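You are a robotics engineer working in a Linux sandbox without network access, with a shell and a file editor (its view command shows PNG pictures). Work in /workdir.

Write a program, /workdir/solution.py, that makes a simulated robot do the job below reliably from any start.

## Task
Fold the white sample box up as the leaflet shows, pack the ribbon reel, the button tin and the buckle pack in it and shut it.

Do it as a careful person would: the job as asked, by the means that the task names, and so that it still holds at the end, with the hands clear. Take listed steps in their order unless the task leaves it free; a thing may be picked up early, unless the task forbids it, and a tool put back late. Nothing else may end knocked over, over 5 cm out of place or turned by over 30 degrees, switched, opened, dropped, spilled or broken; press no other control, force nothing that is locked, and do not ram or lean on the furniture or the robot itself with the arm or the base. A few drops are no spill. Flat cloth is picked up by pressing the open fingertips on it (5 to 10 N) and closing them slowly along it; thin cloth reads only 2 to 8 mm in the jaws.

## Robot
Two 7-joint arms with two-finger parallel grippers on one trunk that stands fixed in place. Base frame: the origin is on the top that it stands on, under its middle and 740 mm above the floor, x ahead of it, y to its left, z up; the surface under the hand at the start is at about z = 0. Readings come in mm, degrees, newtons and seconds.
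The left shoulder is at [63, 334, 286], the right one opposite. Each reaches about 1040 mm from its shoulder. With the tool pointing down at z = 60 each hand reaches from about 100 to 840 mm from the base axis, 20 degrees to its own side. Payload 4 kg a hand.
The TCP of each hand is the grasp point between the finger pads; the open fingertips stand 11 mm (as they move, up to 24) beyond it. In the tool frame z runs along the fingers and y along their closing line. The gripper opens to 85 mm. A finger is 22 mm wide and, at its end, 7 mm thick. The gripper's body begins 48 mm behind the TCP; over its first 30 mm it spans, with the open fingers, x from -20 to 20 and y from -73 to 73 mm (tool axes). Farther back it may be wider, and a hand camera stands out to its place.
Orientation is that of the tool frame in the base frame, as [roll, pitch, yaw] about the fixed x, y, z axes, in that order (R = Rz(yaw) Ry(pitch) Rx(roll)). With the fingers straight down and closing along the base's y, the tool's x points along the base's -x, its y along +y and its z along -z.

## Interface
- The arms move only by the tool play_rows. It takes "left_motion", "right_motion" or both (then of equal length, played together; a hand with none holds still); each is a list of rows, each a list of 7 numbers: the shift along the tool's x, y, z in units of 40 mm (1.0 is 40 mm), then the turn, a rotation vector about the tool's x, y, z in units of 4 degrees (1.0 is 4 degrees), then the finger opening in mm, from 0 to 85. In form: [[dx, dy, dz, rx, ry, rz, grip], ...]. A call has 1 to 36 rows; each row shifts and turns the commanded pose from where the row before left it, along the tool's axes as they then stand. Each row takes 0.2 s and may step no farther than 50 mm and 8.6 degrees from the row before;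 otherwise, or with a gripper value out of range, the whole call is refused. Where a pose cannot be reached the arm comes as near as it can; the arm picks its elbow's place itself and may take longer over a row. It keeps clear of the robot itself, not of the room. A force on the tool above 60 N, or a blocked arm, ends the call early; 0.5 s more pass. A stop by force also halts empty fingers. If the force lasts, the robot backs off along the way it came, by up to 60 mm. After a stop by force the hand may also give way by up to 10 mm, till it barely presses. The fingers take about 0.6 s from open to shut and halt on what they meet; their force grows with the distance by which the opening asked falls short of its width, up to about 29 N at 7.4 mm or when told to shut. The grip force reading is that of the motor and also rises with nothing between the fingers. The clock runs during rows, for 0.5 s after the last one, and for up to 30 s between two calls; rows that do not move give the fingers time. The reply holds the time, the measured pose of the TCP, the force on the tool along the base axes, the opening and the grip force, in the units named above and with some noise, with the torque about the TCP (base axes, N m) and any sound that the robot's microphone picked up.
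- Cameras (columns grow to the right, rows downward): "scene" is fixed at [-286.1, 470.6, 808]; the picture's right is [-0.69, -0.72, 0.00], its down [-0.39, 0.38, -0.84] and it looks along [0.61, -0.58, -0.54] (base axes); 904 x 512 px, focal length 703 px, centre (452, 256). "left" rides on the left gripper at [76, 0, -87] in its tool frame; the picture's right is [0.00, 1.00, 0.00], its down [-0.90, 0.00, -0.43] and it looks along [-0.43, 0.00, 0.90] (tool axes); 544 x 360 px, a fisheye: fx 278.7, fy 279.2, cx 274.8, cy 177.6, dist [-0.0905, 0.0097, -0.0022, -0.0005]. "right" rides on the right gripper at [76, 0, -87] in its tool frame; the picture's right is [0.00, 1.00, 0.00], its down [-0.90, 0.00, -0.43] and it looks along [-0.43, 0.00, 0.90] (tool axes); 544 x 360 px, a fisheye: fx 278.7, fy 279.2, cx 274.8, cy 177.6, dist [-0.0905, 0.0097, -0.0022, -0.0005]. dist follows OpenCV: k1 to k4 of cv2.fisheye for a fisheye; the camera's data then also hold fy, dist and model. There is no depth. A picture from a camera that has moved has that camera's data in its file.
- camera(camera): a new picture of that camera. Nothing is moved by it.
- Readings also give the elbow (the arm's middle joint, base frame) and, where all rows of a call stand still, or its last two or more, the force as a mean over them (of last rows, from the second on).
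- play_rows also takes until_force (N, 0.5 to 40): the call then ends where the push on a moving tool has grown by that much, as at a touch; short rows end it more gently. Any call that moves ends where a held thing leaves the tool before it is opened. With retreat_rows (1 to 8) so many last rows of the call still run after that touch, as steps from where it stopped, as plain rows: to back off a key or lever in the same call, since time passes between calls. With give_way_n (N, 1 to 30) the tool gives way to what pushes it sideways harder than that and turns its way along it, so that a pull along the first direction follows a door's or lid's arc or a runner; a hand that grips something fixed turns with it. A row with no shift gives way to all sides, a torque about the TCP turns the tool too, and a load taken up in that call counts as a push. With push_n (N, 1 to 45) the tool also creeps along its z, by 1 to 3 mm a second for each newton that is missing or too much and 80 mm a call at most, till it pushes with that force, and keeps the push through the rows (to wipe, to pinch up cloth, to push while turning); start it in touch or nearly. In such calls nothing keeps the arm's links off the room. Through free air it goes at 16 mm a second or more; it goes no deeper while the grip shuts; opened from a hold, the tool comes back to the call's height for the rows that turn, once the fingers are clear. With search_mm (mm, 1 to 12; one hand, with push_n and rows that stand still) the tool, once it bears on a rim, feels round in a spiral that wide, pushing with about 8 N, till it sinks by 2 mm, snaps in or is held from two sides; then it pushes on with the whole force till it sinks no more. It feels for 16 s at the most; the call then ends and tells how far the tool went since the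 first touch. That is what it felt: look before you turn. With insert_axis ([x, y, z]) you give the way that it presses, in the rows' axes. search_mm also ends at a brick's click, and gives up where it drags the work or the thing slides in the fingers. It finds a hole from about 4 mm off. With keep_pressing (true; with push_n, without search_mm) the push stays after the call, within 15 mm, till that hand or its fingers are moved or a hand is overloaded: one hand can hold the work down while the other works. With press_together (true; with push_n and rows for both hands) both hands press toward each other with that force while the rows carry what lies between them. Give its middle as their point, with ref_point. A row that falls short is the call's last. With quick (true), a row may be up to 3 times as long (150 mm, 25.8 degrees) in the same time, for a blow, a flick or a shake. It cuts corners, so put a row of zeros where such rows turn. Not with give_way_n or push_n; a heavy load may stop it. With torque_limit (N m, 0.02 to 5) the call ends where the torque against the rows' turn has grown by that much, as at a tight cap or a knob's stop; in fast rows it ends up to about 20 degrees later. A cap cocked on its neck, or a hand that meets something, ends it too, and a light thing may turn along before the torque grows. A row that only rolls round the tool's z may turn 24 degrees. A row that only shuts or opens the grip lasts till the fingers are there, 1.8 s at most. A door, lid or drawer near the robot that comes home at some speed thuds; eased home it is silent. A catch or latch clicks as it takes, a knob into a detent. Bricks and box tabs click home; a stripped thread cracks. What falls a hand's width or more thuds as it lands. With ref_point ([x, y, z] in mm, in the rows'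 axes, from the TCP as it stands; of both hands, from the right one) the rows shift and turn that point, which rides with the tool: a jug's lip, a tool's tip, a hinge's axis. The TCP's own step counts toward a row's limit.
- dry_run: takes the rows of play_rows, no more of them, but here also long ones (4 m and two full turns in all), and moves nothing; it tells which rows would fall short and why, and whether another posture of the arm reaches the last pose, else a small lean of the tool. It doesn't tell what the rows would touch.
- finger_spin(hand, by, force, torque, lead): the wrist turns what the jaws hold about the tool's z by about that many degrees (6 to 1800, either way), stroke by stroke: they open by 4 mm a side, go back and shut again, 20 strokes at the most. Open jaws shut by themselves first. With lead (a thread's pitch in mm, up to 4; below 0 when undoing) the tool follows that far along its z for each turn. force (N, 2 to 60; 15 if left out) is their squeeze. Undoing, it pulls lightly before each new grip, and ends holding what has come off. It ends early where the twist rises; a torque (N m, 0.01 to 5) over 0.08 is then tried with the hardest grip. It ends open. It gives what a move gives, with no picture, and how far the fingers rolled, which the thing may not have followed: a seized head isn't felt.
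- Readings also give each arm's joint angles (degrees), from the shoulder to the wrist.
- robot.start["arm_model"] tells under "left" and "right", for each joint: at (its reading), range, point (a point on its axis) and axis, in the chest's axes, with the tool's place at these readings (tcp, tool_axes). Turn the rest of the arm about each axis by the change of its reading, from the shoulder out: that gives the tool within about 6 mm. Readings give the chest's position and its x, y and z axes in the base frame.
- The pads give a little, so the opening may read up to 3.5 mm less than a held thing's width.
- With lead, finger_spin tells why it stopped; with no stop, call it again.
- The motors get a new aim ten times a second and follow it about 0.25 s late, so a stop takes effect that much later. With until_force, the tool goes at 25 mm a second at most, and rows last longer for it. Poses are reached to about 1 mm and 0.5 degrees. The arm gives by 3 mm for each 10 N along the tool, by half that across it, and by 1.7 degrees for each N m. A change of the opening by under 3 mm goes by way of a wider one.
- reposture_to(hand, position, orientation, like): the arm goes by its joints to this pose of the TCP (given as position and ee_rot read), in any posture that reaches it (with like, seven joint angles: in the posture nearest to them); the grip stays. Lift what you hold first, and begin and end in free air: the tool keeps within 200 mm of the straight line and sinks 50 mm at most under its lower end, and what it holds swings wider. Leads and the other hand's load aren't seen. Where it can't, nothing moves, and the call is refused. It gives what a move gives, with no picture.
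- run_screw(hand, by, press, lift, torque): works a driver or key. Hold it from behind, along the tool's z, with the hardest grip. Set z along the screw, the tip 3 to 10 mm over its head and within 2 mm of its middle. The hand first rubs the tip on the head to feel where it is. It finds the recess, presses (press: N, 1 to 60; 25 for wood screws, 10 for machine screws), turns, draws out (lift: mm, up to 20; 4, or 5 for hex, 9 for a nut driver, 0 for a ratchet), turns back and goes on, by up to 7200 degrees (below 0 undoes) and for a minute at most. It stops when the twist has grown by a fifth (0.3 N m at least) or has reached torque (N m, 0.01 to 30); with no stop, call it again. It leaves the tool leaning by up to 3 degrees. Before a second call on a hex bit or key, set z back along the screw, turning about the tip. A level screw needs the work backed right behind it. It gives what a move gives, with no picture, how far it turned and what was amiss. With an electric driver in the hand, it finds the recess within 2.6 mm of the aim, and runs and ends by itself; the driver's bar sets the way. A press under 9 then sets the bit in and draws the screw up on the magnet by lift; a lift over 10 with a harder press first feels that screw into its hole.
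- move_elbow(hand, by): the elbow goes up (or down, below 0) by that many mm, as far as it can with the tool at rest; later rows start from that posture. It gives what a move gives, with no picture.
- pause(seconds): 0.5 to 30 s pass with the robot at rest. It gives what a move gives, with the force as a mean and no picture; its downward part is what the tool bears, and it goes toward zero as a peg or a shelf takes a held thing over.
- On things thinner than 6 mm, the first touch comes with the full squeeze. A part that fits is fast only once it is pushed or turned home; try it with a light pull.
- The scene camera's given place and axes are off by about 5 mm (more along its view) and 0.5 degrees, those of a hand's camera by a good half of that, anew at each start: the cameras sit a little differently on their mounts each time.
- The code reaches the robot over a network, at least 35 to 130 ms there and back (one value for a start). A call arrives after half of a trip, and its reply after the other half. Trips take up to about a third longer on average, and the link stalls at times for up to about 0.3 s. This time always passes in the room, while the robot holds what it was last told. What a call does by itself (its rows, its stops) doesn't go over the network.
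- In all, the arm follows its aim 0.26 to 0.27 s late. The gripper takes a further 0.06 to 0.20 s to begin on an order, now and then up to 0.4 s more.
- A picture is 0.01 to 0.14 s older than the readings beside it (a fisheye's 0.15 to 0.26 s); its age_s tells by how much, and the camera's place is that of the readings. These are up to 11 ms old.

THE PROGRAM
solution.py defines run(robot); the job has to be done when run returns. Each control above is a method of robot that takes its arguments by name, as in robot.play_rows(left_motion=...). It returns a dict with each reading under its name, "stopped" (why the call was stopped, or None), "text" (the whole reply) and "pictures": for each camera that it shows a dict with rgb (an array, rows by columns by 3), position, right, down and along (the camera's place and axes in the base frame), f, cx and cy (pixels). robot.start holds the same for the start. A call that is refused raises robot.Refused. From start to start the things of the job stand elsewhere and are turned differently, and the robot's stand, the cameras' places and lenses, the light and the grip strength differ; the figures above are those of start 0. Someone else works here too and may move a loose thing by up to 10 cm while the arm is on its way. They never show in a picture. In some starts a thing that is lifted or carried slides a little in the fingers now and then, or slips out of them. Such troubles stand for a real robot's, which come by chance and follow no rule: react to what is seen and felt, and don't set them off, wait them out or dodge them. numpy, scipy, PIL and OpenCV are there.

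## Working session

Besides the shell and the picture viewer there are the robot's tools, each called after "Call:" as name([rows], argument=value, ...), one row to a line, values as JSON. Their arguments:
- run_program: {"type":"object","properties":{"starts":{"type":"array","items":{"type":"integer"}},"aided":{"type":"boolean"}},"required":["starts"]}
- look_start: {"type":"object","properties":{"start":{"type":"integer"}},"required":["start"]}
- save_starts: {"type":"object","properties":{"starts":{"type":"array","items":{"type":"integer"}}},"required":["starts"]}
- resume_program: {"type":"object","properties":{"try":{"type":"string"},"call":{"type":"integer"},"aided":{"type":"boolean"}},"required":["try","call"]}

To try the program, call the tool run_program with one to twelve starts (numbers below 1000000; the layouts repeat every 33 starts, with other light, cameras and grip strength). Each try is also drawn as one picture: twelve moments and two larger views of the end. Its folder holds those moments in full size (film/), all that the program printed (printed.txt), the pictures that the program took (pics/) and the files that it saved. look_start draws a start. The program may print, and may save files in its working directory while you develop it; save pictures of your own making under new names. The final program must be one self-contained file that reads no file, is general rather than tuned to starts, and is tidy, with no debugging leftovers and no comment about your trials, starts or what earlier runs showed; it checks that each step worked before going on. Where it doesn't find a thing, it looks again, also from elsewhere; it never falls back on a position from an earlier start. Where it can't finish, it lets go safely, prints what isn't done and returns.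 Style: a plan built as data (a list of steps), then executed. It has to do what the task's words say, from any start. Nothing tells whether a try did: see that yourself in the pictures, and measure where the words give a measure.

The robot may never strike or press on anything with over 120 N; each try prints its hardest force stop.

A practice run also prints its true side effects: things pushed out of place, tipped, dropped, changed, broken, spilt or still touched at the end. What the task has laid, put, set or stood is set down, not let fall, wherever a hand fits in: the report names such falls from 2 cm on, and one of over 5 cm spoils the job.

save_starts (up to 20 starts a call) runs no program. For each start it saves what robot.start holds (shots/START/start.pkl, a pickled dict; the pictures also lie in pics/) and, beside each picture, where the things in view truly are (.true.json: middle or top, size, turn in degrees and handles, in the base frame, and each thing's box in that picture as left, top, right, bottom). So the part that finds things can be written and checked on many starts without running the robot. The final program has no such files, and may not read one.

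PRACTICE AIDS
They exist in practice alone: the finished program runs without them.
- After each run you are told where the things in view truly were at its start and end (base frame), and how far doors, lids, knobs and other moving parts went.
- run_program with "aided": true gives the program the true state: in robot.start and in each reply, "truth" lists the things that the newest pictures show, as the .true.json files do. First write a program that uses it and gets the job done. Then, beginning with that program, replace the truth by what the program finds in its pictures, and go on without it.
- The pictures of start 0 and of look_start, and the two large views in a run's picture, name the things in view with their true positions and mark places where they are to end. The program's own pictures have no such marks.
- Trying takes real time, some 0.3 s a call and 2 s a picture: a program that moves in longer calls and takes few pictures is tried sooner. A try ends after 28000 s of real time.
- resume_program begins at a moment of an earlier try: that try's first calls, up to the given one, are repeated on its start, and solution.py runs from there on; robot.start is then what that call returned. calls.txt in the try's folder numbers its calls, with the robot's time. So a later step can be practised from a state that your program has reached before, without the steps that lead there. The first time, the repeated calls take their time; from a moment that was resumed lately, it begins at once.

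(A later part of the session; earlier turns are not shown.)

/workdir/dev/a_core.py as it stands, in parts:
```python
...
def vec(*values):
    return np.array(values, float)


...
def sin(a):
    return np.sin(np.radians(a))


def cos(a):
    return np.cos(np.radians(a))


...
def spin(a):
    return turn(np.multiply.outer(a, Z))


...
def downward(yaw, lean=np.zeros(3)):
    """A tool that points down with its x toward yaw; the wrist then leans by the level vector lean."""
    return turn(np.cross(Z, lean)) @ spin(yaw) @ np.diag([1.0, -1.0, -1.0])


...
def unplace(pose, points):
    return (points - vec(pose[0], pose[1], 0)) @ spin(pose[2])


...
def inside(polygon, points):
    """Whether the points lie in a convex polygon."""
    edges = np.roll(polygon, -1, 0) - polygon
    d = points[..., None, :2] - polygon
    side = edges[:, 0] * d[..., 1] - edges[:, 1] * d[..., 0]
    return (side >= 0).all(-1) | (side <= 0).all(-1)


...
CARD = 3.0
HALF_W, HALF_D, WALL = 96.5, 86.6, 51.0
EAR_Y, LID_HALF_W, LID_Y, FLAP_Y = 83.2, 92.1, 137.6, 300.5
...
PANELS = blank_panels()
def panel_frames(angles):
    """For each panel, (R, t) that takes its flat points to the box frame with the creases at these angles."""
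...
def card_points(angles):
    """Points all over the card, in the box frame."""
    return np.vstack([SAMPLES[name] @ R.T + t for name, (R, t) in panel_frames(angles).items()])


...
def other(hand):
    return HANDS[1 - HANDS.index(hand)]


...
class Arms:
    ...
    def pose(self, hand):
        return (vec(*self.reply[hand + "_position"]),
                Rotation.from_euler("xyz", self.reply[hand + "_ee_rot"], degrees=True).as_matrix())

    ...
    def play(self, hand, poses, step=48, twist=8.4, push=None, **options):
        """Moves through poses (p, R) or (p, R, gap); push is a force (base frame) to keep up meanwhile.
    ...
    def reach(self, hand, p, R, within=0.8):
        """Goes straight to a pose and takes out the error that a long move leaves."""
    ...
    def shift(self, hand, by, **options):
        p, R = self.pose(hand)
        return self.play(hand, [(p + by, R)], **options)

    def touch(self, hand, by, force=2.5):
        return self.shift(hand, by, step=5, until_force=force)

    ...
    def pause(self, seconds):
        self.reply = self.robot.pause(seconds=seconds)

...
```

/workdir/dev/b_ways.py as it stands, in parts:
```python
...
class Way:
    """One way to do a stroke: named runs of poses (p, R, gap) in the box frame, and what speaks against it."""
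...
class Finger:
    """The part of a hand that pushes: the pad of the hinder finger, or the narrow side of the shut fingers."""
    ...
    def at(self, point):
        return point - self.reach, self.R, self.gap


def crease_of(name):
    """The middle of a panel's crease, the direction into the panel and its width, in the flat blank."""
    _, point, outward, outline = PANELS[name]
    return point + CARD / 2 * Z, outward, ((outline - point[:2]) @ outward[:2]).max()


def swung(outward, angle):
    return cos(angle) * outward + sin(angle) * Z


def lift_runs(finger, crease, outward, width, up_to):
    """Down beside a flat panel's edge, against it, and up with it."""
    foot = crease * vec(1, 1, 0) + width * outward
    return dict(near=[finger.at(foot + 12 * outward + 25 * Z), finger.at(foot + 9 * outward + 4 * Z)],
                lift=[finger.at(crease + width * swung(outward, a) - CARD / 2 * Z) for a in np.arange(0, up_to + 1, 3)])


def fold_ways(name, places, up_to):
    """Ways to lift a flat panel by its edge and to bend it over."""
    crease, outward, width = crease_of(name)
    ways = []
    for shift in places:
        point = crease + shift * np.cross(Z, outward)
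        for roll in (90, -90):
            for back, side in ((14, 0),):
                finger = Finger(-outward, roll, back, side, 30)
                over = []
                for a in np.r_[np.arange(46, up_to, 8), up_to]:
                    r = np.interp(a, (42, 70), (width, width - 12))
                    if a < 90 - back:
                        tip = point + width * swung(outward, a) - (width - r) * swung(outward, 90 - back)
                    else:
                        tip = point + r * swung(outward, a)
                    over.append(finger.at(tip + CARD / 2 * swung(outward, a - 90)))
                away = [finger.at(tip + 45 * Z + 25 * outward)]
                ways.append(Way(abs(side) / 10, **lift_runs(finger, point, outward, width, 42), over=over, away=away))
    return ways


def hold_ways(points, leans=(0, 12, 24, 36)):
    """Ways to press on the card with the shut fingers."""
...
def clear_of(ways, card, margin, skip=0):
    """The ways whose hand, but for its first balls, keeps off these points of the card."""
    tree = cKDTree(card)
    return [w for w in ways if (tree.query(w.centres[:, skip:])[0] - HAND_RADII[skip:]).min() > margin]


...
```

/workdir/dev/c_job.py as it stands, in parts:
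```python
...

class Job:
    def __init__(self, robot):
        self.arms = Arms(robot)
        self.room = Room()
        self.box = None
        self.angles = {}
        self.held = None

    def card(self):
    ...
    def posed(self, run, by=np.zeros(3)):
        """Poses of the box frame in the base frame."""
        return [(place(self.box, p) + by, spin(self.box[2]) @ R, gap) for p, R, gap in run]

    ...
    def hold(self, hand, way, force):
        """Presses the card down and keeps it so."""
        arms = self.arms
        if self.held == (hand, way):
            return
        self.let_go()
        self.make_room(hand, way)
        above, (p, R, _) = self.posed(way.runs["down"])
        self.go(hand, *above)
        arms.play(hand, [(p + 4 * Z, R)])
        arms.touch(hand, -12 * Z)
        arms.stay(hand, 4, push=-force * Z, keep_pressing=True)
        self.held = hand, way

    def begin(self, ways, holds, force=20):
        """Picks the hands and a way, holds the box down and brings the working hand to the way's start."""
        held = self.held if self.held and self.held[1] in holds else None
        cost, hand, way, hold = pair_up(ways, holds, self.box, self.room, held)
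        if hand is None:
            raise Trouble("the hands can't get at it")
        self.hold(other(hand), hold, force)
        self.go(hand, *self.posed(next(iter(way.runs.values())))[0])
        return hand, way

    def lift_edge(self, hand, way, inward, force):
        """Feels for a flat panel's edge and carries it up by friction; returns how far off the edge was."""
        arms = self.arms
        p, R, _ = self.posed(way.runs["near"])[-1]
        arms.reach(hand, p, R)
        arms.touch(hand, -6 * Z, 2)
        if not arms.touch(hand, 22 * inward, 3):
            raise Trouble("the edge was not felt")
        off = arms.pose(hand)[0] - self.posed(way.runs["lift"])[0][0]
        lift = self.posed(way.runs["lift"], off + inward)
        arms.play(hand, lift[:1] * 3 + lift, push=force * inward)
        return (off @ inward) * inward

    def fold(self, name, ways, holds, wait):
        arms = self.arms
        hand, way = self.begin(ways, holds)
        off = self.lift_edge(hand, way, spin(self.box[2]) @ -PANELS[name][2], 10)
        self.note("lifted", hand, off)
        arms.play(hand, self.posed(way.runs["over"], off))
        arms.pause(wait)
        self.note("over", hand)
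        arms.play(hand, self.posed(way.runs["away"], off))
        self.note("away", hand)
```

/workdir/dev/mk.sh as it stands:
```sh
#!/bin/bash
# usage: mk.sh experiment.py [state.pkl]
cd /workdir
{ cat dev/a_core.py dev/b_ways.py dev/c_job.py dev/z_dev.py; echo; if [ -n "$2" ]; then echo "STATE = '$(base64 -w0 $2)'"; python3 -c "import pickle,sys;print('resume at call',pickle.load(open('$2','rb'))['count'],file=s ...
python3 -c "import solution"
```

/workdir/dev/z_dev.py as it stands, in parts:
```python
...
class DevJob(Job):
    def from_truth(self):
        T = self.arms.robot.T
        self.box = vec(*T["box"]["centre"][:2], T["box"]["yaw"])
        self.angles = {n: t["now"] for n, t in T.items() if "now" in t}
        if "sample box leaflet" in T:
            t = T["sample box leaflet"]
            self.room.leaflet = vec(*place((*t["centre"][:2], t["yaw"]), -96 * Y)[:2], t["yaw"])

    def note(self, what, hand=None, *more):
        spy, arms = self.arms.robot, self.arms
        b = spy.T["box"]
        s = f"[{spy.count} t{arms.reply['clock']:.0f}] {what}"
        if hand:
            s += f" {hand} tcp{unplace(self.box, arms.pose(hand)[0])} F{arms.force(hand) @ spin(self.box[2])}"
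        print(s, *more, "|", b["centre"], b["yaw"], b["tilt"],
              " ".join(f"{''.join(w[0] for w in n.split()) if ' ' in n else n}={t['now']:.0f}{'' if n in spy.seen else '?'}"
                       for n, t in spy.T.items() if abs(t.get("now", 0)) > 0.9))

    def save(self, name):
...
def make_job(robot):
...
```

```bash
cd /workdir; cat runs/014_start28/calls.txt | head -15; ls runs/014_start28 runs/014_start28/film
```

```text
1 7.9 s play_rows
2 9.5 s play_rows
3 10.8 s play_rows
4 12.3 s play_rows
5 15.5 s play_rows
6 16.4 s play_rows
7 17.2 s play_rows
8 18.0 s play_rows
9 19.2 s play_rows
10 20.7 s play_rows
11 24.9 s play_rows
12 28.1 s play_rows
13 31.7 s pause
14 32.7 s play_rows
15 33.7 s play_rows
runs/014_start28:
calls.txt
film
film.png
pics
printed.txt
solution.py
state_left_side.pkl
state_right_side.pkl

runs/014_start28/film:
00_0s.png
01_8s.png
02_16s.png
03_21s.png
04_28s.png
05_34s.png
06_34s.png
07_39s.png
08_45s.png
09_51s.png
10_58s.png
11_63s.png
```

View /workdir/runs/014_start28/film.png

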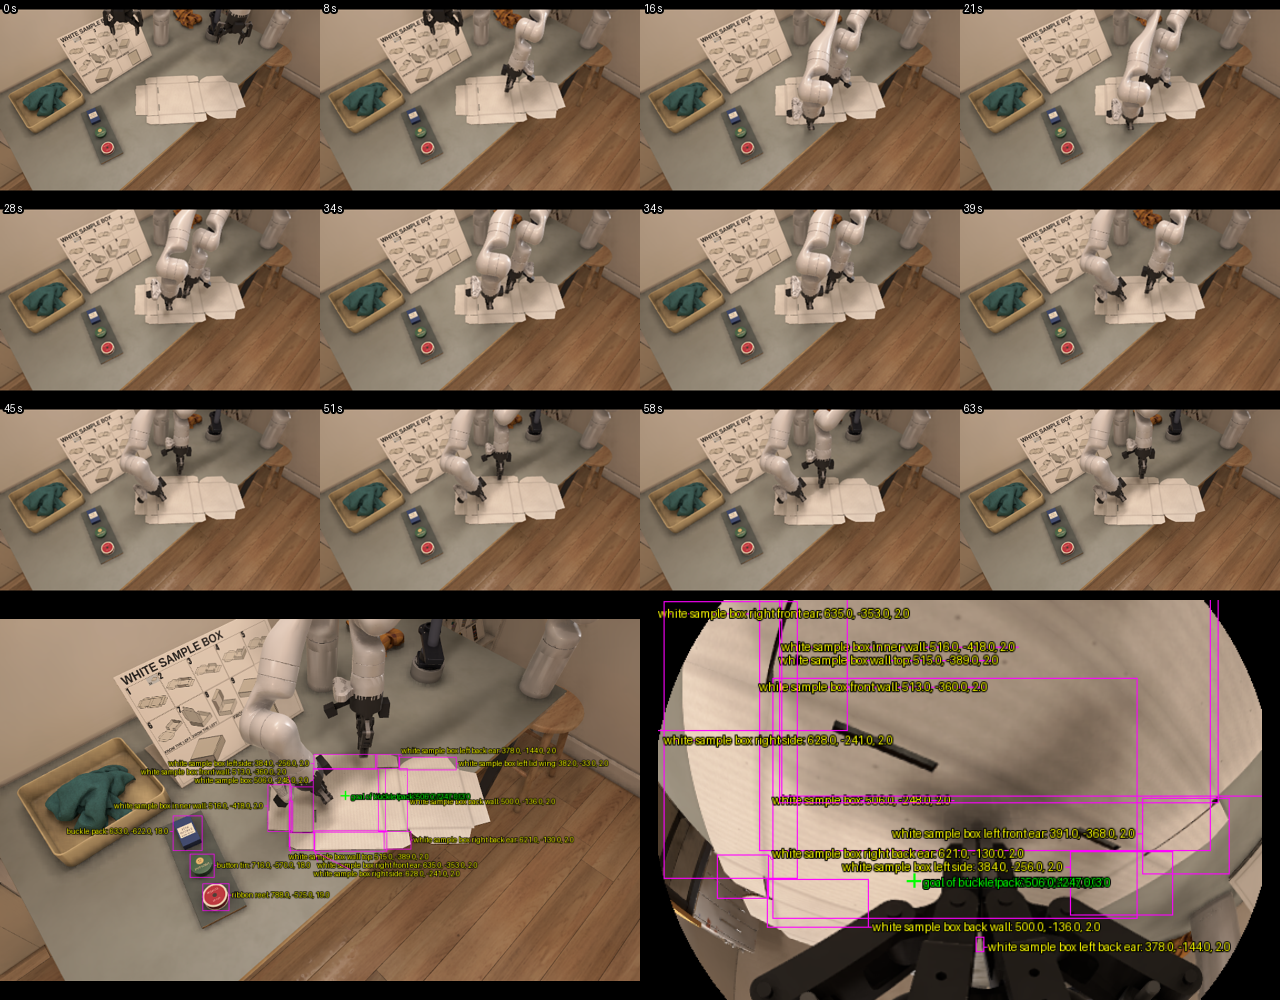

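```bash
cd /workdir; cat > dev/x1.py <<'EOF'
def run(robot):
    job = make_job(robot); job.from_truth(); arms = job.arms
    holds = hold_ways([vec(x, y, CARD) for x, y in ((0, 50),)])
    ways = fold_ways("right side", (-40,), 138)
    job.note("start")
    hand, way = job.begin(ways, holds)
    job.note("held", other(hand)); job.from_truth()
    crease, outward, width = crease_of("right side")
    point = crease - 20 * Y
    inward = spin(job.box[2]) @ -outward
    for roll, back, gap, force in ((90, 14, 30, 10), (90, 8, 40, 10), (90, 4, 60, 10), (90, 4, 60, 14), (90, 8, 40, 14), (90, 14, 30, 14), (0, 1, 0, 10), (0, 1, 0, 14), (0, 4, 0, 10)):
        finger = Finger(-outward, roll if roll == 0 else (90 if (way.R[0][:, 0] @ Finger(-outward, 90).R[:, 0]) > 0 else -90), back, 0, gap)
        if roll == 0: finger = Finger(-outward, 180, back, 0, gap)
        runs = lift_runs(finger, point, outward, width, 9)
        arms.play(hand, job.posed(runs["near"])[:1])
        p, R, _ = job.posed(runs["near"])[-1]
        arms.reach(hand, p, R)
        t1 = arms.touch(hand, -6 * Z, 2)
        tip = lambda: unplace(job.box, arms.pose(hand)[0]) + finger.reach
        print("TRIAL", roll, back, gap, force, "table", t1, tip(), arms.reply[hand + "_finger_gap"])
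        t2 = arms.touch(hand, 22 * inward, 3)
        print("   edge", t2, tip())
        off = arms.pose(hand)[0] - job.posed(runs["lift"])[0][0]
        lift = job.posed(runs["lift"], off + inward)
        arms.play(hand, lift[:1] * 3, push=force * inward)
        job.note("   preload", hand, tip(), arms.reply[hand + "_finger_gap"])
        off = arms.pose(hand)[0] - job.posed(runs["lift"])[0][0]
        lift = job.posed(runs["lift"], off)
        arms.play(hand, lift, push=force * inward)
        job.note("   lift", hand, tip())
        arms.play(hand, job.posed(runs["near"])[:1])
        if arms.robot.T["right side"]["now"] > 1:
            arms.play(hand, job.posed([finger.at(point + 45 * outward + h * Z) for h in (20, 0.5)])); arms.pause(2)
        arms.shift(hand, 20 * Z)
        job.from_truth()
EOF
dev/mk.sh x1.py
```

```text
(no output)
```

Call:
run_program(starts=[28], aided=true)

```text
start 28: the program ran to its end; ended at 112 s after 90 calls; force stops 0; side effects: trim box is still touched; picture: runs/015_start28/film.png
truly, at the start (base frame, mm): white sample box middle [499.0, -244.0, 2.0], turned 6.0 degrees; ribbon reel middle [788.0, -525.0, 19.0], turned 122.0 degrees; white sample box inside top [499.0, -243.0, 3.0], turned 6.0 degrees; button tin middle [716.0, -570.0, 18.0], turned 122.0 degrees; buckle pack middle [633.0, -622.0, 18.0], turned 122.0 degrees; white sample box left lid wing middle [364.0, -35.0, 2.0], turned to 0.0 degrees (shut 90.0, open 0.0); white sample box lid middle [476.0, -26.0, 2.0], turned to -0.0 degrees (shut 90.0, open 0.0); white sample box left back ear middle [366.0, -146.0, 2.0], turned to 0.0 degrees (shut 90.0, open 0.0); white sample box lid flap middle [465.0, 76.0, 2.0], turned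 to 0.0 degrees (shut 90.0, open 0.0); white sample box back wall middle [487.0, -133.0, 2.0], turned to -0.0 degrees (shut 90.0, open 0.0); sample box leaflet middle [278.0, -593.0, 133.0], turned 136.0 degrees; white sample box right lid wing middle [587.0, -11.0, 2.0], turned to 0.0 degrees (shut 90.0, open 0.0); white sample box left front ear middle [389.0, -369.0, 2.0], turned to -0.0 degrees (shut 90.0, open 0.0); white sample box inner wall middle [517.0, -413.0, 2.0], turned to -0.0 degrees (shut 90.0, open 0.0); white sample box left side middle [377.0, -257.0, 2.0], turned to -0.0 degrees (shut 90.0, open 0.0); white sample box wall top middle [514.0, -385.0, 2.0], turned to -0.0 degrees (shut 90.0, open 0.0)
truly, at the end (base frame, mm): white sample box middle [487.0, -251.0, 2.0], turned -2.0 degrees; ribbon reel middle [788.0, -525.0, 19.0], turned 122.0 degrees; white sample box inside top [487.0, -249.0, 3.0], turned -2.0 degrees; button tin middle [716.0, -570.0, 18.0], turned 122.0 degrees; buckle pack middle [633.0, -622.0, 18.0], turned 122.0 degrees; white sample box back wall middle [491.0, -139.0, 2.0], turned to 0.2 degrees (shut 90.0, open 0.0); white sample box right side middle [609.0, -255.0, 2.0], turned to 0.0 degrees (shut 90.0, open 0.0); white sample box right front ear middle [605.0, -367.0, 2.0], turned to 0.1 degrees (shut 90.0, open 0.0); white sample box left side middle [365.0, -247.0, 2.0], turned to 0.1 degrees (shut 90.0, open 0.0); white sample box right back ear middle [612.0, -143.0, 2.0], turned to 0.2 degrees (shut 90.0, open 0.0); white sample box left back ear middle [369.0, -135.0, 2.0], turned to 0.1 degrees (shut 90.0, open 0.0); white sample box lid middle [494.0, -32.0, 2.0], turned to -0.2 degrees (shut 90.0,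 open 0.0); white sample box front wall middle [483.0, -363.0, 2.0], turned to -0.0 degrees (shut 90.0, open 0.0); white sample box wall top middle [482.0, -392.0, 2.0], turned to -0.0 degrees (shut 90.0, open 0.0); white sample box right lid wing middle [606.0, -32.0, 2.0], turned to -0.0 degrees (shut 90.0, open 0.0); white sample box left lid wing middle [382.0, -25.0, 2.0], turned to -0.0 degrees (shut 90.0, open 0.0)
truly, parts that move: white sample box left lid wing turns from 90 (shut) to 0 (open) degrees: 0 at the start, 0 to 0 on the way, -0 at the end; white sample box lid turns from 90 (shut) to 0 (open) degrees: -0 at the start, -0.2 to -0 on the way, -0.2 at the end; white sample box left back ear turns from 90 (shut) to 0 (open) degrees: 0 at the start, 0 to 0.1 on the way, 0.1 at the end; white sample box lid flap turns from 90 (shut) to 0 (open) degrees: 0 at the start, 0 to 0 on the way, 0 at the end; white sample box back wall turns from 90 (shut) to 0 (open) degrees: -0 at the start, -0 to 0.2 on the way, 0.2 at the end; white sample box right lid wing turns from 90 (shut) to 0 (open) degrees: 0 at the start, 0 to 0 on the way, -0 at the end; white sample box left front ear turns from 90 (shut) to 0 (open) degrees: -0 at the start, -0 to -0 on the way, -0 at the end; white sample box inner wall turns from 90 (shut) to 0 (open) degrees: -0 at the start, -0 to -0 on the way, -0 at the end
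-0.2 -0.7] [145.  -22.8   2.1] 41.1 | [498.0, -248.0, 2.0] 5.0 0 rs=3
[23 t35]    lift right tcp[126.9 -23.6  34.6] F[ 9.4 -2.4 -1.8] [143.6 -23.6   9.2] | [498.0, -248.0, 2.0] 5.0 0 rs=11
TRIAL 90 4 60 10 table True [157.5 -19.8   0.6] 59.9
   edge True [147.  -19.3   0.6]
[30 t43]    preload right tcp[117.2 -19.4  23.8] F[ 8.3 -0.7  0.1] [145.8 -19.4   3. ] 61.1 | [498.0, -248.0, 2.0] 5.0 0 rs=3
[31 t44]    lift right tcp[115.8 -19.8  30.6] F[ 9.4 -2.6 -2. ] [144.4 -19.8   9.8] | [497.0, -248.0, 2.0] 5.0 0 rs=11
TRIAL 90 4 60 14 table True [156.6 -21.1   0.3] 59.9
   edge True [147.7 -21.7   0.6]
[40 t53]    preload right tcp[116.3 -23.   23.5] F[10.9 -2.4  0.3] [144.9 -23.    2.7] 61.6 | [496.0, -249.0, 2.0] 4.0 0 rs=3
[41 t54]    lift right tcp[113.5 -24.5  30.6] F[12.2 -3.  -1.3] [142.1 -24.5   9.8] | [495.0, -249.0, 2.0] 3.0 0 rs=11
TRIAL 90 8 40 14 table True [156.  -20.1   0.5] 40.1
   edge True [146.4 -21.    0.8]
[50 t64]    preload right tcp[127.6 -22.2  27.7] F[10.8 -1.8  0.9] [144.2 -22.2   2.3] 41.5 | [494.0, -250.0, 2.0] 3.0 0 rs=3
[51 t65]    lift right tcp[124.7 -23.5  35.6] F[12.  -1.9 -2.2] [141.4 -23.5  10.2] | [492.0, -250.0, 2.0] 2.0 0 rs=11
TRIAL 90 14 30 14 table True [157.  -19.8   1.2] 30.1
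   edge True [147.2 -19.8   1.3]
[59 t74]    preload right tcp[136.2 -21.4  29.4] F[11.2 -0.5 -0.3] [145.1 -21.4   3. ] 31.4 | [492.0, -250.0, 2.0] 2.0 0 rs=2
[60 t76]    lift right tcp[133.4 -23.   37.5] F[12.6 -2.4 -1.6] [142.2 -23.   11.1] | [490.0, -250.0, 2.0] 1.0 0 rs=11
TRIAL 0 1 0 10 table True [156.9 -19.5   0.4] 0.0
   edge True [148.5 -20.4   0.6]
[69 t87]    preload right tcp[159.1 -21.3  26.6] F[ 9.   0.6 -0.8] [147.6 -21.3   2.8] 0.0 | [491.0, -251.0, 2.0] 1.0 0 rs=4
[70 t88]    lift right tcp[157.5 -22.4  33.4] F[ 9.3  0.6 -2. ] [146.1 -22.4   9.6] | [490.0, -251.0, 2.0] 0.0 0 rs=12
TRIAL 0 1 0 14 table True [157.  -19.2   0.2] 0.0
   edge True [147.9 -20.2   0.4]
[77 t97]    preload right tcp[157.3 -21.9  26.7] F[10.3 -1.2 -0.7] [145.9 -21.9   2.9] 0.0 | [489.0, -251.0, 2.0] 0.0 0 rs=3
[78 t99]    lift right tcp[153.7 -24.1  34.1] F[12.5 -2.  -1.9] [142.3 -24.1  10.3] | [487.0, -251.0, 2.0] -1.0 0 rs=11
TRIAL 0 4 0 10 table True [158.1 -19.3   1.4] 0.0
   edge True [147.8 -20.8   1.5]
[87 t109]    preload right tcp[159.6 -21.3  27.4] F[10.4  0.2 -0.2] [146.9 -21.3   4.2] 0.0 | [487.0, -251.0, 2.0] -2.0 0 rs=4
[88 t110]    lift right tcp[158.4 -21.8  34.3] F[ 8.9 -0.3 -2.3] [145.8 -21.8  11.1] | [487.0, -251.0, 2.0] -2.0 0 rs=12
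```

```bash
cd /workdir; head -12 runs/015_start28/printed.txt
```

```text
[0 t0] start | [499.0, -244.0, 2.0] 6.0 0 
[5 t15] held left tcp[-1.6 53.  27.4] F[-4.7  5.5 18.9] | [500.0, -245.0, 2.0] 6.0 0 
TRIAL 90 14 30 10 table True [156.5 -20.8   1.4] 30.0
   edge True [146.6 -20.5   1.4]
[12 t23]    preload right tcp[135.6 -22.4  28.9] F[ 8.9 -2.4 -0.4] [144.5 -22.4   2.5] 31.0 | [499.0, -247.0, 2.0] 6.0 0 rs=2
[13 t24]    lift right tcp[134.9 -22.5  36. ] F[ 8.8 -2.7 -1.7] [143.8 -22.5   9.6] | [499.0, -247.0, 2.0] 5.0 0 rs=9
TRIAL 90 8 40 10 table True [155.9 -20.9   0.4] 40.1
   edge True [147.2 -21.5   0.2]
[22 t34]    preload right tcp[128.4 -22.8  27.5] F[ 8.3 -0.2 -0.7] [145.  -22.8   2.1] 41.1 | [498.0, -248.0, 2.0] 5.0 0 rs=3
[23 t35]    lift right tcp[126.9 -23.6  34.6] F[ 9.4 -2.4 -1.8] [143.6 -23.6   9.2] | [498.0, -248.0, 2.0] 5.0 0 rs=11
TRIAL 90 4 60 10 table True [157.5 -19.8   0.6] 59.9
   edge True [147.  -19.3   0.6]
```

```bash
cd /workdir; python3 - <<'EOF'
import re
s=open('dev/c_job.py').read()
s=s.replace('''        off = arms.pose(hand)[0] - self.posed(way.runs["lift"])[0][0]
        lift = self.posed(way.runs["lift"], off + inward)
        arms.play(hand, lift[:1] * 3 + lift, push=force * inward)
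        return (off @ inward) * inward
''','''        start = self.posed(way.runs["lift"])[0][0]
        off = arms.pose(hand)[0] - start
        arms.play(hand, self.posed(way.runs["lift"][:1] * 3, off + inward), push=force * inward)
        arms.play(hand, self.posed(way.runs["lift"][1:], arms.pose(hand)[0] - start), push=force * inward)
        return (off @ inward) * inward
''')
open('dev/c_job.py','w').write(s)
s=open('dev/b_ways.py').read()
s=s.replace("((14, 0),)","((10, 0),)").replace("back, side, 30)","back, side, 36)")
open('dev/b_ways.py','w').write(s)
EOF
cat >> dev/b_ways.py <<'EOF'


def ear_ways(name, side_angle, up_to):
    """Ways to sweep an ear of a standing side round to the inside."""
    side = PANELS[name][0]
    R, t = panel_frames({side: side_angle})[side]
    outward, end = PANELS[side][2], PANELS[name][2]
    inward = R @ Z
    hinge = R @ (HALF_W * outward + 20 * outward + EAR_Y * end + CARD / 2 * Z) + t
    ways = []
    for yaw in np.arange(0, 360, 45):
        for lean in (0,):
            tool = downward(yaw, lean * end)
            outline = np.array([(x, y, 24) for x in (-11, 11) for y in (-9, 9)]) @ tool.T
            middle = outline.mean(0)
            sweep = []
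            for a in np.r_[-12, np.arange(0, up_to, 15), up_to]:
                lengthwise, ahead = cos(a) * end + sin(a) * inward, cos(a) * inward - sin(a) * end
                corner = (outline - middle)[((outline - middle) @ ahead).argmax()]
                point = hinge + 38 * lengthwise - (CARD / 2 + corner @ ahead) * ahead
                sweep.append((point - middle - 6 * Z, tool, 0.0))
            up = [(sweep[0][0] + 55 * Z, tool, 0.0), sweep[0]]
            ways.append(Way(0, near=up, sweep=sweep, away=[(sweep[-1][0] + 55 * Z, tool, 0.0)]))
    return ways
EOF
cat > dev/x1.py <<'EOF'
def run(robot):
    job = make_job(robot); job.from_truth(); arms = job.arms
    holds = hold_ways([vec(x, y, CARD) for x, y in ((0, 0), (0, 50), (0, -50), (-45, 0), (45, 0))])
    for name in ("right side", "left side"):
        ways = fold_ways(name, (0, -40, 40), 138)
        card = np.vstack([card_points({**job.angles, name: a}) for a in (60, 90, 115, 140)])
        good = clear_of(holds, card[card[:, 2] > 8], 4)
        job.fold(name, ways, good, 3)
        job.from_truth()
        job.save(name.replace(" ", "_"))
EOF
dev/mk.sh x1.py
```

```text
(no output)
```

Call:
run_program(starts=[28], aided=true)

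```text
start 28: the program ran to its end; ended at 59 s after 27 calls; force stops 0; side effects: trim box is still touched; picture: runs/016_start28/film.png
truly, at the start (base frame, mm): white sample box middle [499.0, -244.0, 2.0], turned 6.0 degrees; ribbon reel middle [788.0, -525.0, 19.0], turned 122.0 degrees; white sample box inside top [499.0, -243.0, 3.0], turned 6.0 degrees; button tin middle [716.0, -570.0, 18.0], turned 122.0 degrees; buckle pack middle [633.0, -622.0, 18.0], turned 122.0 degrees; white sample box left lid wing middle [364.0, -35.0, 2.0], turned to 0.0 degrees (shut 90.0, open 0.0); white sample box lid middle [476.0, -26.0, 2.0], turned to -0.0 degrees (shut 90.0, open 0.0); white sample box left back ear middle [366.0, -146.0, 2.0], turned to 0.0 degrees (shut 90.0, open 0.0); white sample box lid flap middle [465.0, 76.0, 2.0], turned to 0.0 degrees (shut 90.0, open 0.0); white sample box back wall middle [487.0, -133.0, 2.0], turned to -0.0 degrees (shut 90.0, open 0.0); sample box leaflet middle [278.0, -593.0, 133.0], turned 136.0 degrees; white sample box right lid wing middle [587.0, -11.0, 2.0], turned to 0.0 degrees (shut 90.0, open 0.0); white sample box left front ear middle [389.0, -369.0, 2.0], turned to -0.0 degrees (shut 90.0, open 0.0); white sample box inner wall middle [517.0, -413.0, 2.0], turned to -0.0 degrees (shut 90.0, open 0.0); white sample box left side middle [377.0, -257.0, 2.0], turned to -0.0 degrees (shut 90.0, open 0.0); white sample box wall top middle [514.0, -385.0, 2.0], turned to -0.0 degrees (shut 90.0, open 0.0)
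truly, at the end (base frame, mm): white sample box middle [505.0, -247.0, 2.0], turned 4.0 degrees; ribbon reel middle [788.0, -525.0, 19.0], turned 122.0 degrees; white sample box inside top [505.0, -245.0, 3.0], turned 4.0 degrees; button tin middle [716.0, -570.0, 18.0], turned 122.0 degrees; buckle pack middle [633.0, -622.0, 18.0], turned 122.0 degrees; white sample box front wall middle [513.0, -359.0, 2.0], turned to 0.0 degrees (shut 90.0, open 0.0); white sample box wall top middle [516.0, -388.0, 2.0], turned to 0.0 degrees (shut 90.0, open 0.0); white sample box left side middle [383.0, -256.0, 2.0], turned to 0.0 degrees (shut 90.0, open 0.0); white sample box inner wall middle [518.0, -416.0, 2.0], turned to -0.0 degrees (shut 90.0, open 0.0); white sample box left back ear middle [375.0, -145.0, 2.0], turned to 0.1 degrees (shut 90.0, open 0.0); white sample box right front ear middle [635.0, -350.0, 2.0], turned to 0.0 degrees (shut 90.0, open 0.0); white sample box right side middle [627.0, -238.0, 2.0], turned to 0.1 degrees (shut 90.0, open 0.0); white sample box left front ear middle [392.0, -368.0, 2.0], turned to 0.0 degrees (shut 90.0, open 0.0); white sample box back wall middle [497.0, -135.0, 2.0], turned to 0.0 degrees (shut 90.0, open 0.0); white sample box right back ear middle [619.0, -127.0, 2.0], turned to 0.1 degrees (shut 90.0, open 0.0); white sample box left lid wing middle [377.0, -33.0, 2.0], turned to 0.0 degrees (shut 90.0, open 0.0)
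truly, parts that move: white sample box left lid wing turns from 90 (shut) to 0 (open) degrees: 0 at the start, 0 to 0 on the way, 0 at the end; white sample box lid turns from 90 (shut) to 0 (open) degrees: -0 at the start, -0.2 to -0 on the way, -0 at the end; white sample box left back ear turns from 90 (shut) to 0 (open) degrees: 0 at the start, 0 to 0.1 on the way, 0.1 at the end; white sample box lid flap turns from 90 (shut) to 0 (open) degrees: 0 at the start, 0 to 0 on the way, 0 at the end; white sample box back wall turns from 90 (shut) to 0 (open) degrees: -0 at the start, -0 to 0.2 on the way, 0 at the end; white sample box right lid wing turns from 90 (shut) to 0 (open) degrees: 0 at the start, 0 to 0 on the way, -0 at the end; white sample box left front ear turns from 90 (shut) to 0 (open) degrees: -0 at the start, -0 to -0 on the way, 0 at the end; white sample box inner wall turns from 90 (shut) to 0 (open) degrees: -0 at the start, -0 to -0 on the way, -0 at the end
[10 t23] lifted right tcp[ 83.4 -40.5  62.7] F[ 0.2 -0.3 -0.1] [ 1.9  0.2 -0. ] | [499.0, -247.0, 2.0] 5.0 0 
[12 t30] over right tcp[ 56.5 -39.7  54.5] F[-0.1 -0.1  1. ] | [499.0, -247.0, 2.0] 5.0 0 
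[13 t31] away right tcp[ 79.5 -41.5  99.1] F[ 0.2 -0.3 -0.3] | [499.0, -247.0, 2.0] 5.0 0 
=== saved right_side at call 13
[24 t52] lifted left tcp[-81.2  40.3  61. ] F[ 0.1 -1.   0.4] [-3.1 -0.3 -0. ] | [505.0, -247.0, 2.0] 4.0 0 
[26 t58] over left tcp[-57.2  39.9  55.6] F[ 0.3  0.2 -0.9] | [505.0, -247.0, 2.0] 4.0 0 
[27 t59] away left tcp[-82.8  39.7  99.5] F[ 0.1  0.2 -0.3] | [505.0, -247.0, 2.0] 4.0 0 
=== saved left_side at call 27
```

```bash
cd /workdir; cat > dev/x2.py <<'EOF'
def run(robot):
    job = make_job(robot); arms = job.arms
    print(sorted(robot.start.keys()), [t["name"] for t in robot.start.get("truth", [])])
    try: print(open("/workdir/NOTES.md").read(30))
    except Exception as e: print(e)
    job.box = vec(500, -245, 6); hand = "right"; arms.gap = dict(left=0.0, right=36.0)
    inward = spin(job.box[2]) @ -X
    f = Finger(-X, 90, 10, 0, 36)
    tip = lambda: unplace(job.box, arms.pose(hand)[0]) + f.reach
    job.note("start", hand, tip())
    arms.play(hand, [(arms.pose(hand)[0] + inward, arms.pose(hand)[1])] * 3, push=10 * inward)
    job.note("preload", hand, tip())
    for a in range(0, 30, 3):
        p, R = arms.pose(hand)
        arms.play(hand, [(p + spin(job.box[2]) @ (51.5 * (swung(X, a + 3) - swung(X, a))), R)], push=10 * inward)
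        job.note(f"a{a + 3}", hand, tip())
EOF
dev/mk.sh x2.py; cat runs/016_start28/calls.txt | head -11
```

```text
1 8.0 s play_rows
2 9.0 s play_rows
3 10.2 s play_rows
4 11.7 s play_rows
5 14.9 s play_rows
6 15.7 s play_rows
7 17.0 s play_rows
8 18.4 s play_rows
9 19.6 s play_rows
10 23.0 s play_rows
11 26.3 s play_rows
```

Call:
resume_program(try="016_start28", call=8, aided=true)

```text
start 28: the program ran to its end; ended at 28 s after 11 calls; force stops 0; side effects: trim box is still touched; picture: runs/017_start28/film.png
truly, at the start (base frame, mm): white sample box middle [499.0, -244.0, 2.0], turned 6.0 degrees; ribbon reel middle [788.0, -525.0, 19.0], turned 122.0 degrees; white sample box inside top [499.0, -243.0, 3.0], turned 6.0 degrees; button tin middle [716.0, -570.0, 18.0], turned 122.0 degrees; buckle pack middle [633.0, -622.0, 18.0], turned 122.0 degrees; white sample box left lid wing middle [364.0, -35.0, 2.0], turned to 0.0 degrees (shut 90.0, open 0.0); white sample box lid middle [476.0, -26.0, 2.0], turned to -0.0 degrees (shut 90.0, open 0.0); white sample box left back ear middle [366.0, -146.0, 2.0], turned to 0.0 degrees (shut 90.0, open 0.0); white sample box lid flap middle [465.0, 76.0, 2.0], turned to 0.0 degrees (shut 90.0, open 0.0); white sample box back wall middle [487.0, -133.0, 2.0], turned to -0.0 degrees (shut 90.0, open 0.0); sample box leaflet middle [278.0, -593.0, 133.0], turned 136.0 degrees; white sample box right lid wing middle [587.0, -11.0, 2.0], turned to 0.0 degrees (shut 90.0, open 0.0); white sample box left front ear middle [389.0, -369.0, 2.0], turned to -0.0 degrees (shut 90.0, open 0.0); white sample box inner wall middle [517.0, -413.0, 2.0], turned to -0.0 degrees (shut 90.0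, open 0.0); white sample box left side middle [377.0, -257.0, 2.0], turned to -0.0 degrees (shut 90.0, open 0.0); white sample box wall top middle [514.0, -385.0, 2.0], turned to -0.0 degrees (shut 90.0, open 0.0)
truly, at the end (base frame, mm): white sample box middle [499.0, -248.0, 2.0], turned 5.0 degrees; ribbon reel middle [788.0, -525.0, 19.0], turned 122.0 degrees; white sample box inside top [499.0, -246.0, 3.0], turned 5.0 degrees; button tin middle [716.0, -570.0, 18.0], turned 122.0 degrees; buckle pack middle [633.0, -622.0, 18.0], turned 122.0 degrees; white sample box back wall middle [489.0, -136.0, 2.0], turned to 0.1 degrees (shut 90.0, open 0.0); white sample box right side middle [621.0, -236.0, 2.0], turned to 0.0 degrees (shut 90.0, open 0.0); white sample box right front ear middle [631.0, -348.0, 2.0], turned to -0.0 degrees (shut 90.0, open 0.0); white sample box left back ear middle [367.0, -147.0, 2.0], turned to 0.1 degrees (shut 90.0, open 0.0); white sample box left side middle [377.0, -259.0, 2.0], turned to 0.1 degrees (shut 90.0, open 0.0); white sample box front wall middle [509.0, -359.0, 2.0], turned to -0.0 degrees (shut 90.0, open 0.0); white sample box right back ear middle [610.0, -125.0, 2.0], turned to 0.1 degrees (shut 90.0, open 0.0); white sample box wall top middle [512.0, -388.0, 2.0], turned to -0.0 degrees (shut 90.0, open 0.0); white sample box lid middle [479.0, -29.0, 2.0], turned to -0.1 degrees (shut 90.0, open 0.0); white sample box inner wall middle [514.0, -416.0, 2.0], turned to -0.0 degrees (shut 90.0, open 0.0); white sample box left lid wing middle [367.0, -36.0, 2.0], turned to 0.0 degrees (shut 90.0, open 0.0)
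truly, parts that move: white sample box left lid wing turns from 90 (shut) to 0 (open) degrees: 0 at the start, 0 to 0 on the way, 0 at the end; white sample box lid turns from 90 (shut) to 0 (open) degrees: -0 at the start, -0.1 to -0 on the way, -0.1 at the end; white sample box left back ear turns from 90 (shut) to 0 (open) degrees: 0 at the start, 0 to 0.1 on the way, 0.1 at the end; white sample box lid flap turns from 90 (shut) to 0 (open) degrees: 0 at the start, 0 to 0 on the way, 0 at the end; white sample box back wall turns from 90 (shut) to 0 (open) degrees: -0 at the start, -0 to 0.1 on the way, 0.1 at the end; white sample box right lid wing turns from 90 (shut) to 0 (open) degrees: 0 at the start, 0 to 0 on the way, -0 at the end; white sample box left front ear turns from 90 (shut) to 0 (open) degrees: -0 at the start, -0 to -0 on the way, -0 at the end; white sample box inner wall turns from 90 (shut) to 0 (open) degrees: -0 at the start, -0 to -0 on the way, -0 at the end
['arm_model', 'chest axes', 'chest position', 'clock', 'left_contact_force', 'left_ee_rot', 'left_elbow', 'left_finger_gap', 'left_grip_force', 'left_joint angles', 'left_moment', 'left_position', 'left_still pressing with', 'pictures', "right joints allow a turn about the tool's z of", 'right_contact_force', 'right_ee_rot', 'right_elbow', 'right_finger_gap', 'right_grip_force', 'right_joint angles', 'right_moment', 'right_position', 'stopped', 'stopped in row 3 (right hand)', 'text', 'truth'] ['white sample box', 'ribbon reel', 'white sample box inside', 'button tin', 'buckle pack', 'white sample box right side', 'white sample box back wall', 'white sample box right front ear', 'white sample box left back ear', 'white sample box left side', 'white sample box right back ear', 'white sample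 box front wall', 'white sample box lid', 'white sample box wall top', 'white sample box inner wall', 'white sample box left lid wing']
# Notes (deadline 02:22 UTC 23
[0 t18] start right tcp[135.9 -39.1  26.5] F[-0.1  0.5  1.2] [149.6 -39.1   0.6] | [500.0, -246.0, 2.0] 6.0 0 
[1 t20] preload right tcp[130.9 -40.9  28.1] F[ 7.3 -2.  -0.7] [144.7 -40.9   2.2] | [500.0, -247.0, 2.0] 6.0 0 rs=2
[2 t20] a3 right tcp[130.5 -41.2  30.1] F[ 8.8 -2.8 -1.3] [144.2 -41.2   4.2] | [500.0, -247.0, 2.0] 6.0 0 rs=4
[3 t21] a6 right tcp[129.5 -41.5  33. ] F[ 9.2 -3.4 -0.9] [143.2 -41.5   7.1] | [499.0, -247.0, 2.0] 5.0 0 rs=8
[4 t22] a9 right tcp[129.3 -42.   34.8] F[ 9.9 -3.4 -1.8] [143.  -42.    8.9] | [499.0, -247.0, 2.0] 5.0 0 rs=10
[5 t23] a12 right tcp[128.3 -41.7  38.3] F[ 8.8 -2.7 -1.7] [142.1 -41.7  12.4] | [499.0, -247.0, 2.0] 5.0 0 rs=13
[6 t24] a15 right tcp[122.3 -38.5  39.1] F[-0.5  0.2  0. ] [136.1 -38.5  13.2] | [499.0, -247.0, 2.0] 5.0 0 
[7 t25] a18 right tcp[117.7 -39.1  42.2] F[-0.1 -0.6 -0.4] [131.4 -39.1  16.3] | [499.0, -247.0, 2.0] 5.0 0 
[8 t26] a21 right tcp[112.1 -39.   44.7] F[-0.1  0.9  0.5] [125.9 -39.   18.8] | [499.0, -247.0, 2.0] 5.0 0 
[9 t26] a24 right tcp[107.4 -38.8  47.3] F[-0.1  0.   0.5] [121.1 -38.8  21.4] | [499.0, -248.0, 2.0] 5.0 0 
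[10 t27] a27 right tcp[101.8 -38.7  49.3] F[ 0.2 -0.1  0.8] [115.5 -38.7  23.4] | [499.0, -248.0, 2.0] 5.0 0 
[11 t28] a30 right tcp[ 96.6 -38.4  52.5] F[ 0.3 -0.2 -0.5] [110.3 -38.4  26.6] | [499.0, -248.0, 2.0] 5.0 0
```

```bash
cd /workdir; python3 - <<'EOF'
s=open('dev/c_job.py').read()
s=s.replace('''        arms.play(hand, self.posed(way.runs["lift"][1:], arms.pose(hand)[0] - start), push=force * inward)
''','''        self.note("preload", hand)
        across = np.cross(Z, inward)
        ease = GIVE * (arms.force(hand) @ across) * across
        arms.play(hand, self.posed(way.runs["lift"][1:], arms.pose(hand)[0] - start + ease), push=force * inward)
''').replace("-PANELS[name][2], 10)","-PANELS[name][2], 15)").replace("force=20","force=26")
s=s.replace("class Job:","GIVE = 0.25\n\n\nclass Job:")
open('dev/c_job.py','w').write(s)
EOF
dev/mk.sh x1.py
```

```text
(no output)
```

Call:
run_program(starts=[28], aided=true)

```text
start 28: the program ran to its end; ended at 64 s after 31 calls; force stops 0; side effects: trim box is still touched; picture: runs/018_start28/film.png
truly, at the start (base frame, mm): white sample box middle [499.0, -244.0, 2.0], turned 6.0 degrees; ribbon reel middle [788.0, -525.0, 19.0], turned 122.0 degrees; white sample box inside top [499.0, -243.0, 3.0], turned 6.0 degrees; button tin middle [716.0, -570.0, 18.0], turned 122.0 degrees; buckle pack middle [633.0, -622.0, 18.0], turned 122.0 degrees; white sample box left lid wing middle [364.0, -35.0, 2.0], turned to 0.0 degrees (shut 90.0, open 0.0); white sample box lid middle [476.0, -26.0, 2.0], turned to -0.0 degrees (shut 90.0, open 0.0); white sample box left back ear middle [366.0, -146.0, 2.0], turned to 0.0 degrees (shut 90.0, open 0.0); white sample box lid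 flap middle [465.0, 76.0, 2.0], turned to 0.0 degrees (shut 90.0, open 0.0); white sample box back wall middle [487.0, -133.0, 2.0], turned to -0.0 degrees (shut 90.0, open 0.0); sample box leaflet middle [278.0, -593.0, 133.0], turned 136.0 degrees; white sample box right lid wing middle [587.0, -11.0, 2.0], turned to 0.0 degrees (shut 90.0, open 0.0); white sample box left front ear middle [389.0, -369.0, 2.0], turned to -0.0 degrees (shut 90.0, open 0.0); white sample box inner wall middle [517.0, -413.0, 2.0], turned to -0.0 degrees (shut 90.0, open 0.0); white sample box left side middle [377.0, -257.0, 2.0], turned to -0.0 degrees (shut 90.0, open 0.0); white sample box wall top middle [514.0, -385.0, 2.0], turned to -0.0 degrees (shut 90.0, open 0.0)
truly, at the end (base frame, mm): white sample box middle [509.0, -249.0, 2.0], turned 3.0 degrees; ribbon reel middle [788.0, -525.0, 19.0], turned 122.0 degrees; white sample box inside top [509.0, -247.0, 3.0], turned 3.0 degrees; button tin middle [716.0, -570.0, 18.0], turned 122.0 degrees; buckle pack middle [633.0, -622.0, 18.0], turned 122.0 degrees; white sample box front wall middle [514.0, -361.0, 2.0], turned to 0.1 degrees (shut 90.0, open 0.0); white sample box wall top middle [516.0, -390.0, 2.0], turned to 0.0 degrees (shut 90.0, open 0.0); white sample box left side middle [388.0, -254.0, 9.0], turned to 16.9 degrees (shut 90.0, open 0.0); white sample box inner wall middle [517.0, -418.0, 2.0], turned to 0.0 degrees (shut 90.0, open 0.0); white sample box left back ear middle [383.0, -143.0, 9.0], turned to 0.2 degrees (shut 90.0, open 0.0); white sample box right front ear middle [635.0, -355.0, 10.0], turned to -0.0 degrees (shut 90.0, open 0.0); white sample box right side middle [630.0, -243.0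, 10.0], turned to 19.5 degrees (shut 90.0, open 0.0); white sample box left front ear middle [394.0, -367.0, 9.0], turned to 0.0 degrees (shut 90.0, open 0.0); white sample box back wall middle [504.0, -137.0, 2.0], turned to 0.0 degrees (shut 90.0, open 0.0); white sample box right back ear middle [624.0, -131.0, 10.0], turned to 0.1 degrees (shut 90.0, open 0.0); white sample box left lid wing middle [387.0, -31.0, 2.0], turned to 0.0 degrees (shut 90.0, open 0.0)
truly, parts that move: white sample box left lid wing turns from 90 (shut) to 0 (open) degrees: 0 at the start, 0 to 0 on the way, 0 at the end; white sample box lid turns from 90 (shut) to 0 (open) degrees: -0 at the start, -0.2 to -0 on the way, -0 at the end; white sample box left back ear turns from 90 (shut) to 0 (open) degrees: 0 at the start, 0 to 0.2 on the way, 0.2 at the end; white sample box lid flap turns from 90 (shut) to 0 (open) degrees: 0 at the start, 0 to 0 on the way, 0 at the end; white sample box back wall turns from 90 (shut) to 0 (open) degrees: -0 at the start, -0 to 0.2 on the way, 0 at the end; white sample box right lid wing turns from 90 (shut) to 0 (open) degrees: 0 at the start, 0 to 0 on the way, -0 at the end; white sample box left front ear turns from 90 (shut) to 0 (open) degrees: -0 at the start, -0 to -0 on the way, 0 at the end; white sample box inner wall turns from 90 (shut) to 0 (open) degrees: -0 at the start, -0 to -0 on the way, 0 at the end
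[11 t21] preload right tcp[131.4 -43.5  28.9] F[10.8 -1.3  0. ] | [500.0, -247.0, 1.0] 5.0 0 rs=3
[12 t25] lifted right tcp[112.3 -44.3  65.1] F[ 9.6 -3.6  3.1] [ 0.3  0.  -0. ] | [499.0, -248.0, 1.0] 5.0 0 rs=48
[14 t32] over right tcp[ 48.6 -37.2  52.5] F[-0.6  0.2 -0.5] | [499.0, -248.0, 1.0] 5.0 0 rs=20
[15 t33] away right tcp[ 79.9 -40.   98.8] F[-0.4 -0.3 -0.2] | [499.0, -248.0, 1.0] 5.0 0 rs=20
=== saved right_side at call 15
[27 t53] preload left tcp[-127.8   40.8   26.5] F[-9.7  4.   2.7] | [503.0, -248.0, 2.0] 4.0 0 rs=20
[28 t56] lifted left tcp[-104.9   43.3   62. ] F[-11.9   6.2   5.6] [1.9 0.2 0. ] | [509.0, -249.0, 2.0] 3.0 0 ls=44 rs=20
[30 t63] over left tcp[-43.8  39.3  55.2] F[0.3 0.4 0.2] | [509.0, -249.0, 2.0] 3.0 0 ls=17 rs=20
[31 t64] away left tcp[-76.4  40.1  99.2] F[-0.3 -0.3  0.1] | [509.0, -249.0, 2.0] 3.0 0 ls=17 rs=20
=== saved left_side at call 31
```

```bash
cd /workdir; python3 - <<'EOF'
s=open('dev/b_ways.py').read()
s=s.replace("for a in np.arange(0, up_to + 1, 3)])","for a in np.r_[0, 3, np.arange(7, up_to + 1, 5)]])")
s=s.replace('''                over = []
                for a in np.r_[np.arange(46, up_to, 8), up_to]:
                    r = np.interp(a, (42, 70), (width, width - 12))
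''','''                over = [finger.at(point + (width + 9) * outward + h * Z) for h in (0.7 * width, 2)]
                for a in np.r_[np.arange(12, up_to, 9), up_to]:
                    r = width - min(11, width * sin(a) - 2)
''')
open('dev/b_ways.py','w').write(s)
s=open('dev/z_dev.py').read()
s=s.replace('''        print(s, *more''','''        if self.held: s += f" H{arms.force(self.held[0]) @ spin(self.box[2])}"
        print(s, *more''')
open('dev/z_dev.py','w').write(s)
s=open('dev/c_job.py').read()
s=s.replace('''        self.held = hand, way

''','''        self.held = hand, way
        self.note("pressed", hand)
        arms.shift(hand, GIVE * arms.force(hand) * vec(1, 1, 0), push=-force * Z, keep_pressing=True)
        self.note("eased", hand)

''')
s=s.replace('''        self.note("lifted", hand, off)
''','''        self.note("lifted", hand, off)
        self.from_truth(); off *= 0
''')
open('dev/c_job.py','w').write(s)
EOF
cat > dev/x1.py <<'EOF'
def run(robot):
    job = make_job(robot); job.from_truth(); arms = job.arms
    holds = hold_ways([vec(x, y, CARD) for x, y in ((0, 0), (0, 50), (0, -50), (-45, 0), (45, 0))])
    for name in ("right side", "left side"):
        ways = fold_ways(name, (0, -40, 40), 138)
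        card = np.vstack([card_points({**job.angles, name: a}) for a in (60, 90, 115, 140)])
        good = clear_of(holds, card[card[:, 2] > 8], 4)
        job.fold(name, ways, good, 3)
        job.from_truth()
        job.save(name.replace(" ", "_"))
    for name in ("left front ear", "left back ear", "right front ear", "right back ear"):
        ways = ear_ways(name, job.angles[PANELS[name][0]], 155)
        card = job.angles and card_points(job.angles)
        good = clear_of(holds, card[card[:, 2] > 8], 4)
        hand, way = job.begin(ways, good, 12)
        job.from_truth()
        arms.play(hand, job.posed(way.runs["near"]))
        job.note("near", hand)
        arms.play(hand, job.posed(way.runs["sweep"]))
        arms.pause(3)
        job.note("swept", hand)
        arms.play(hand, job.posed(way.runs["away"]))
        job.note("away", hand)
        job.from_truth()
        job.save(name.replace(" ", "_"))
EOF
dev/mk.sh x1.py
```

```text
(no output)
```

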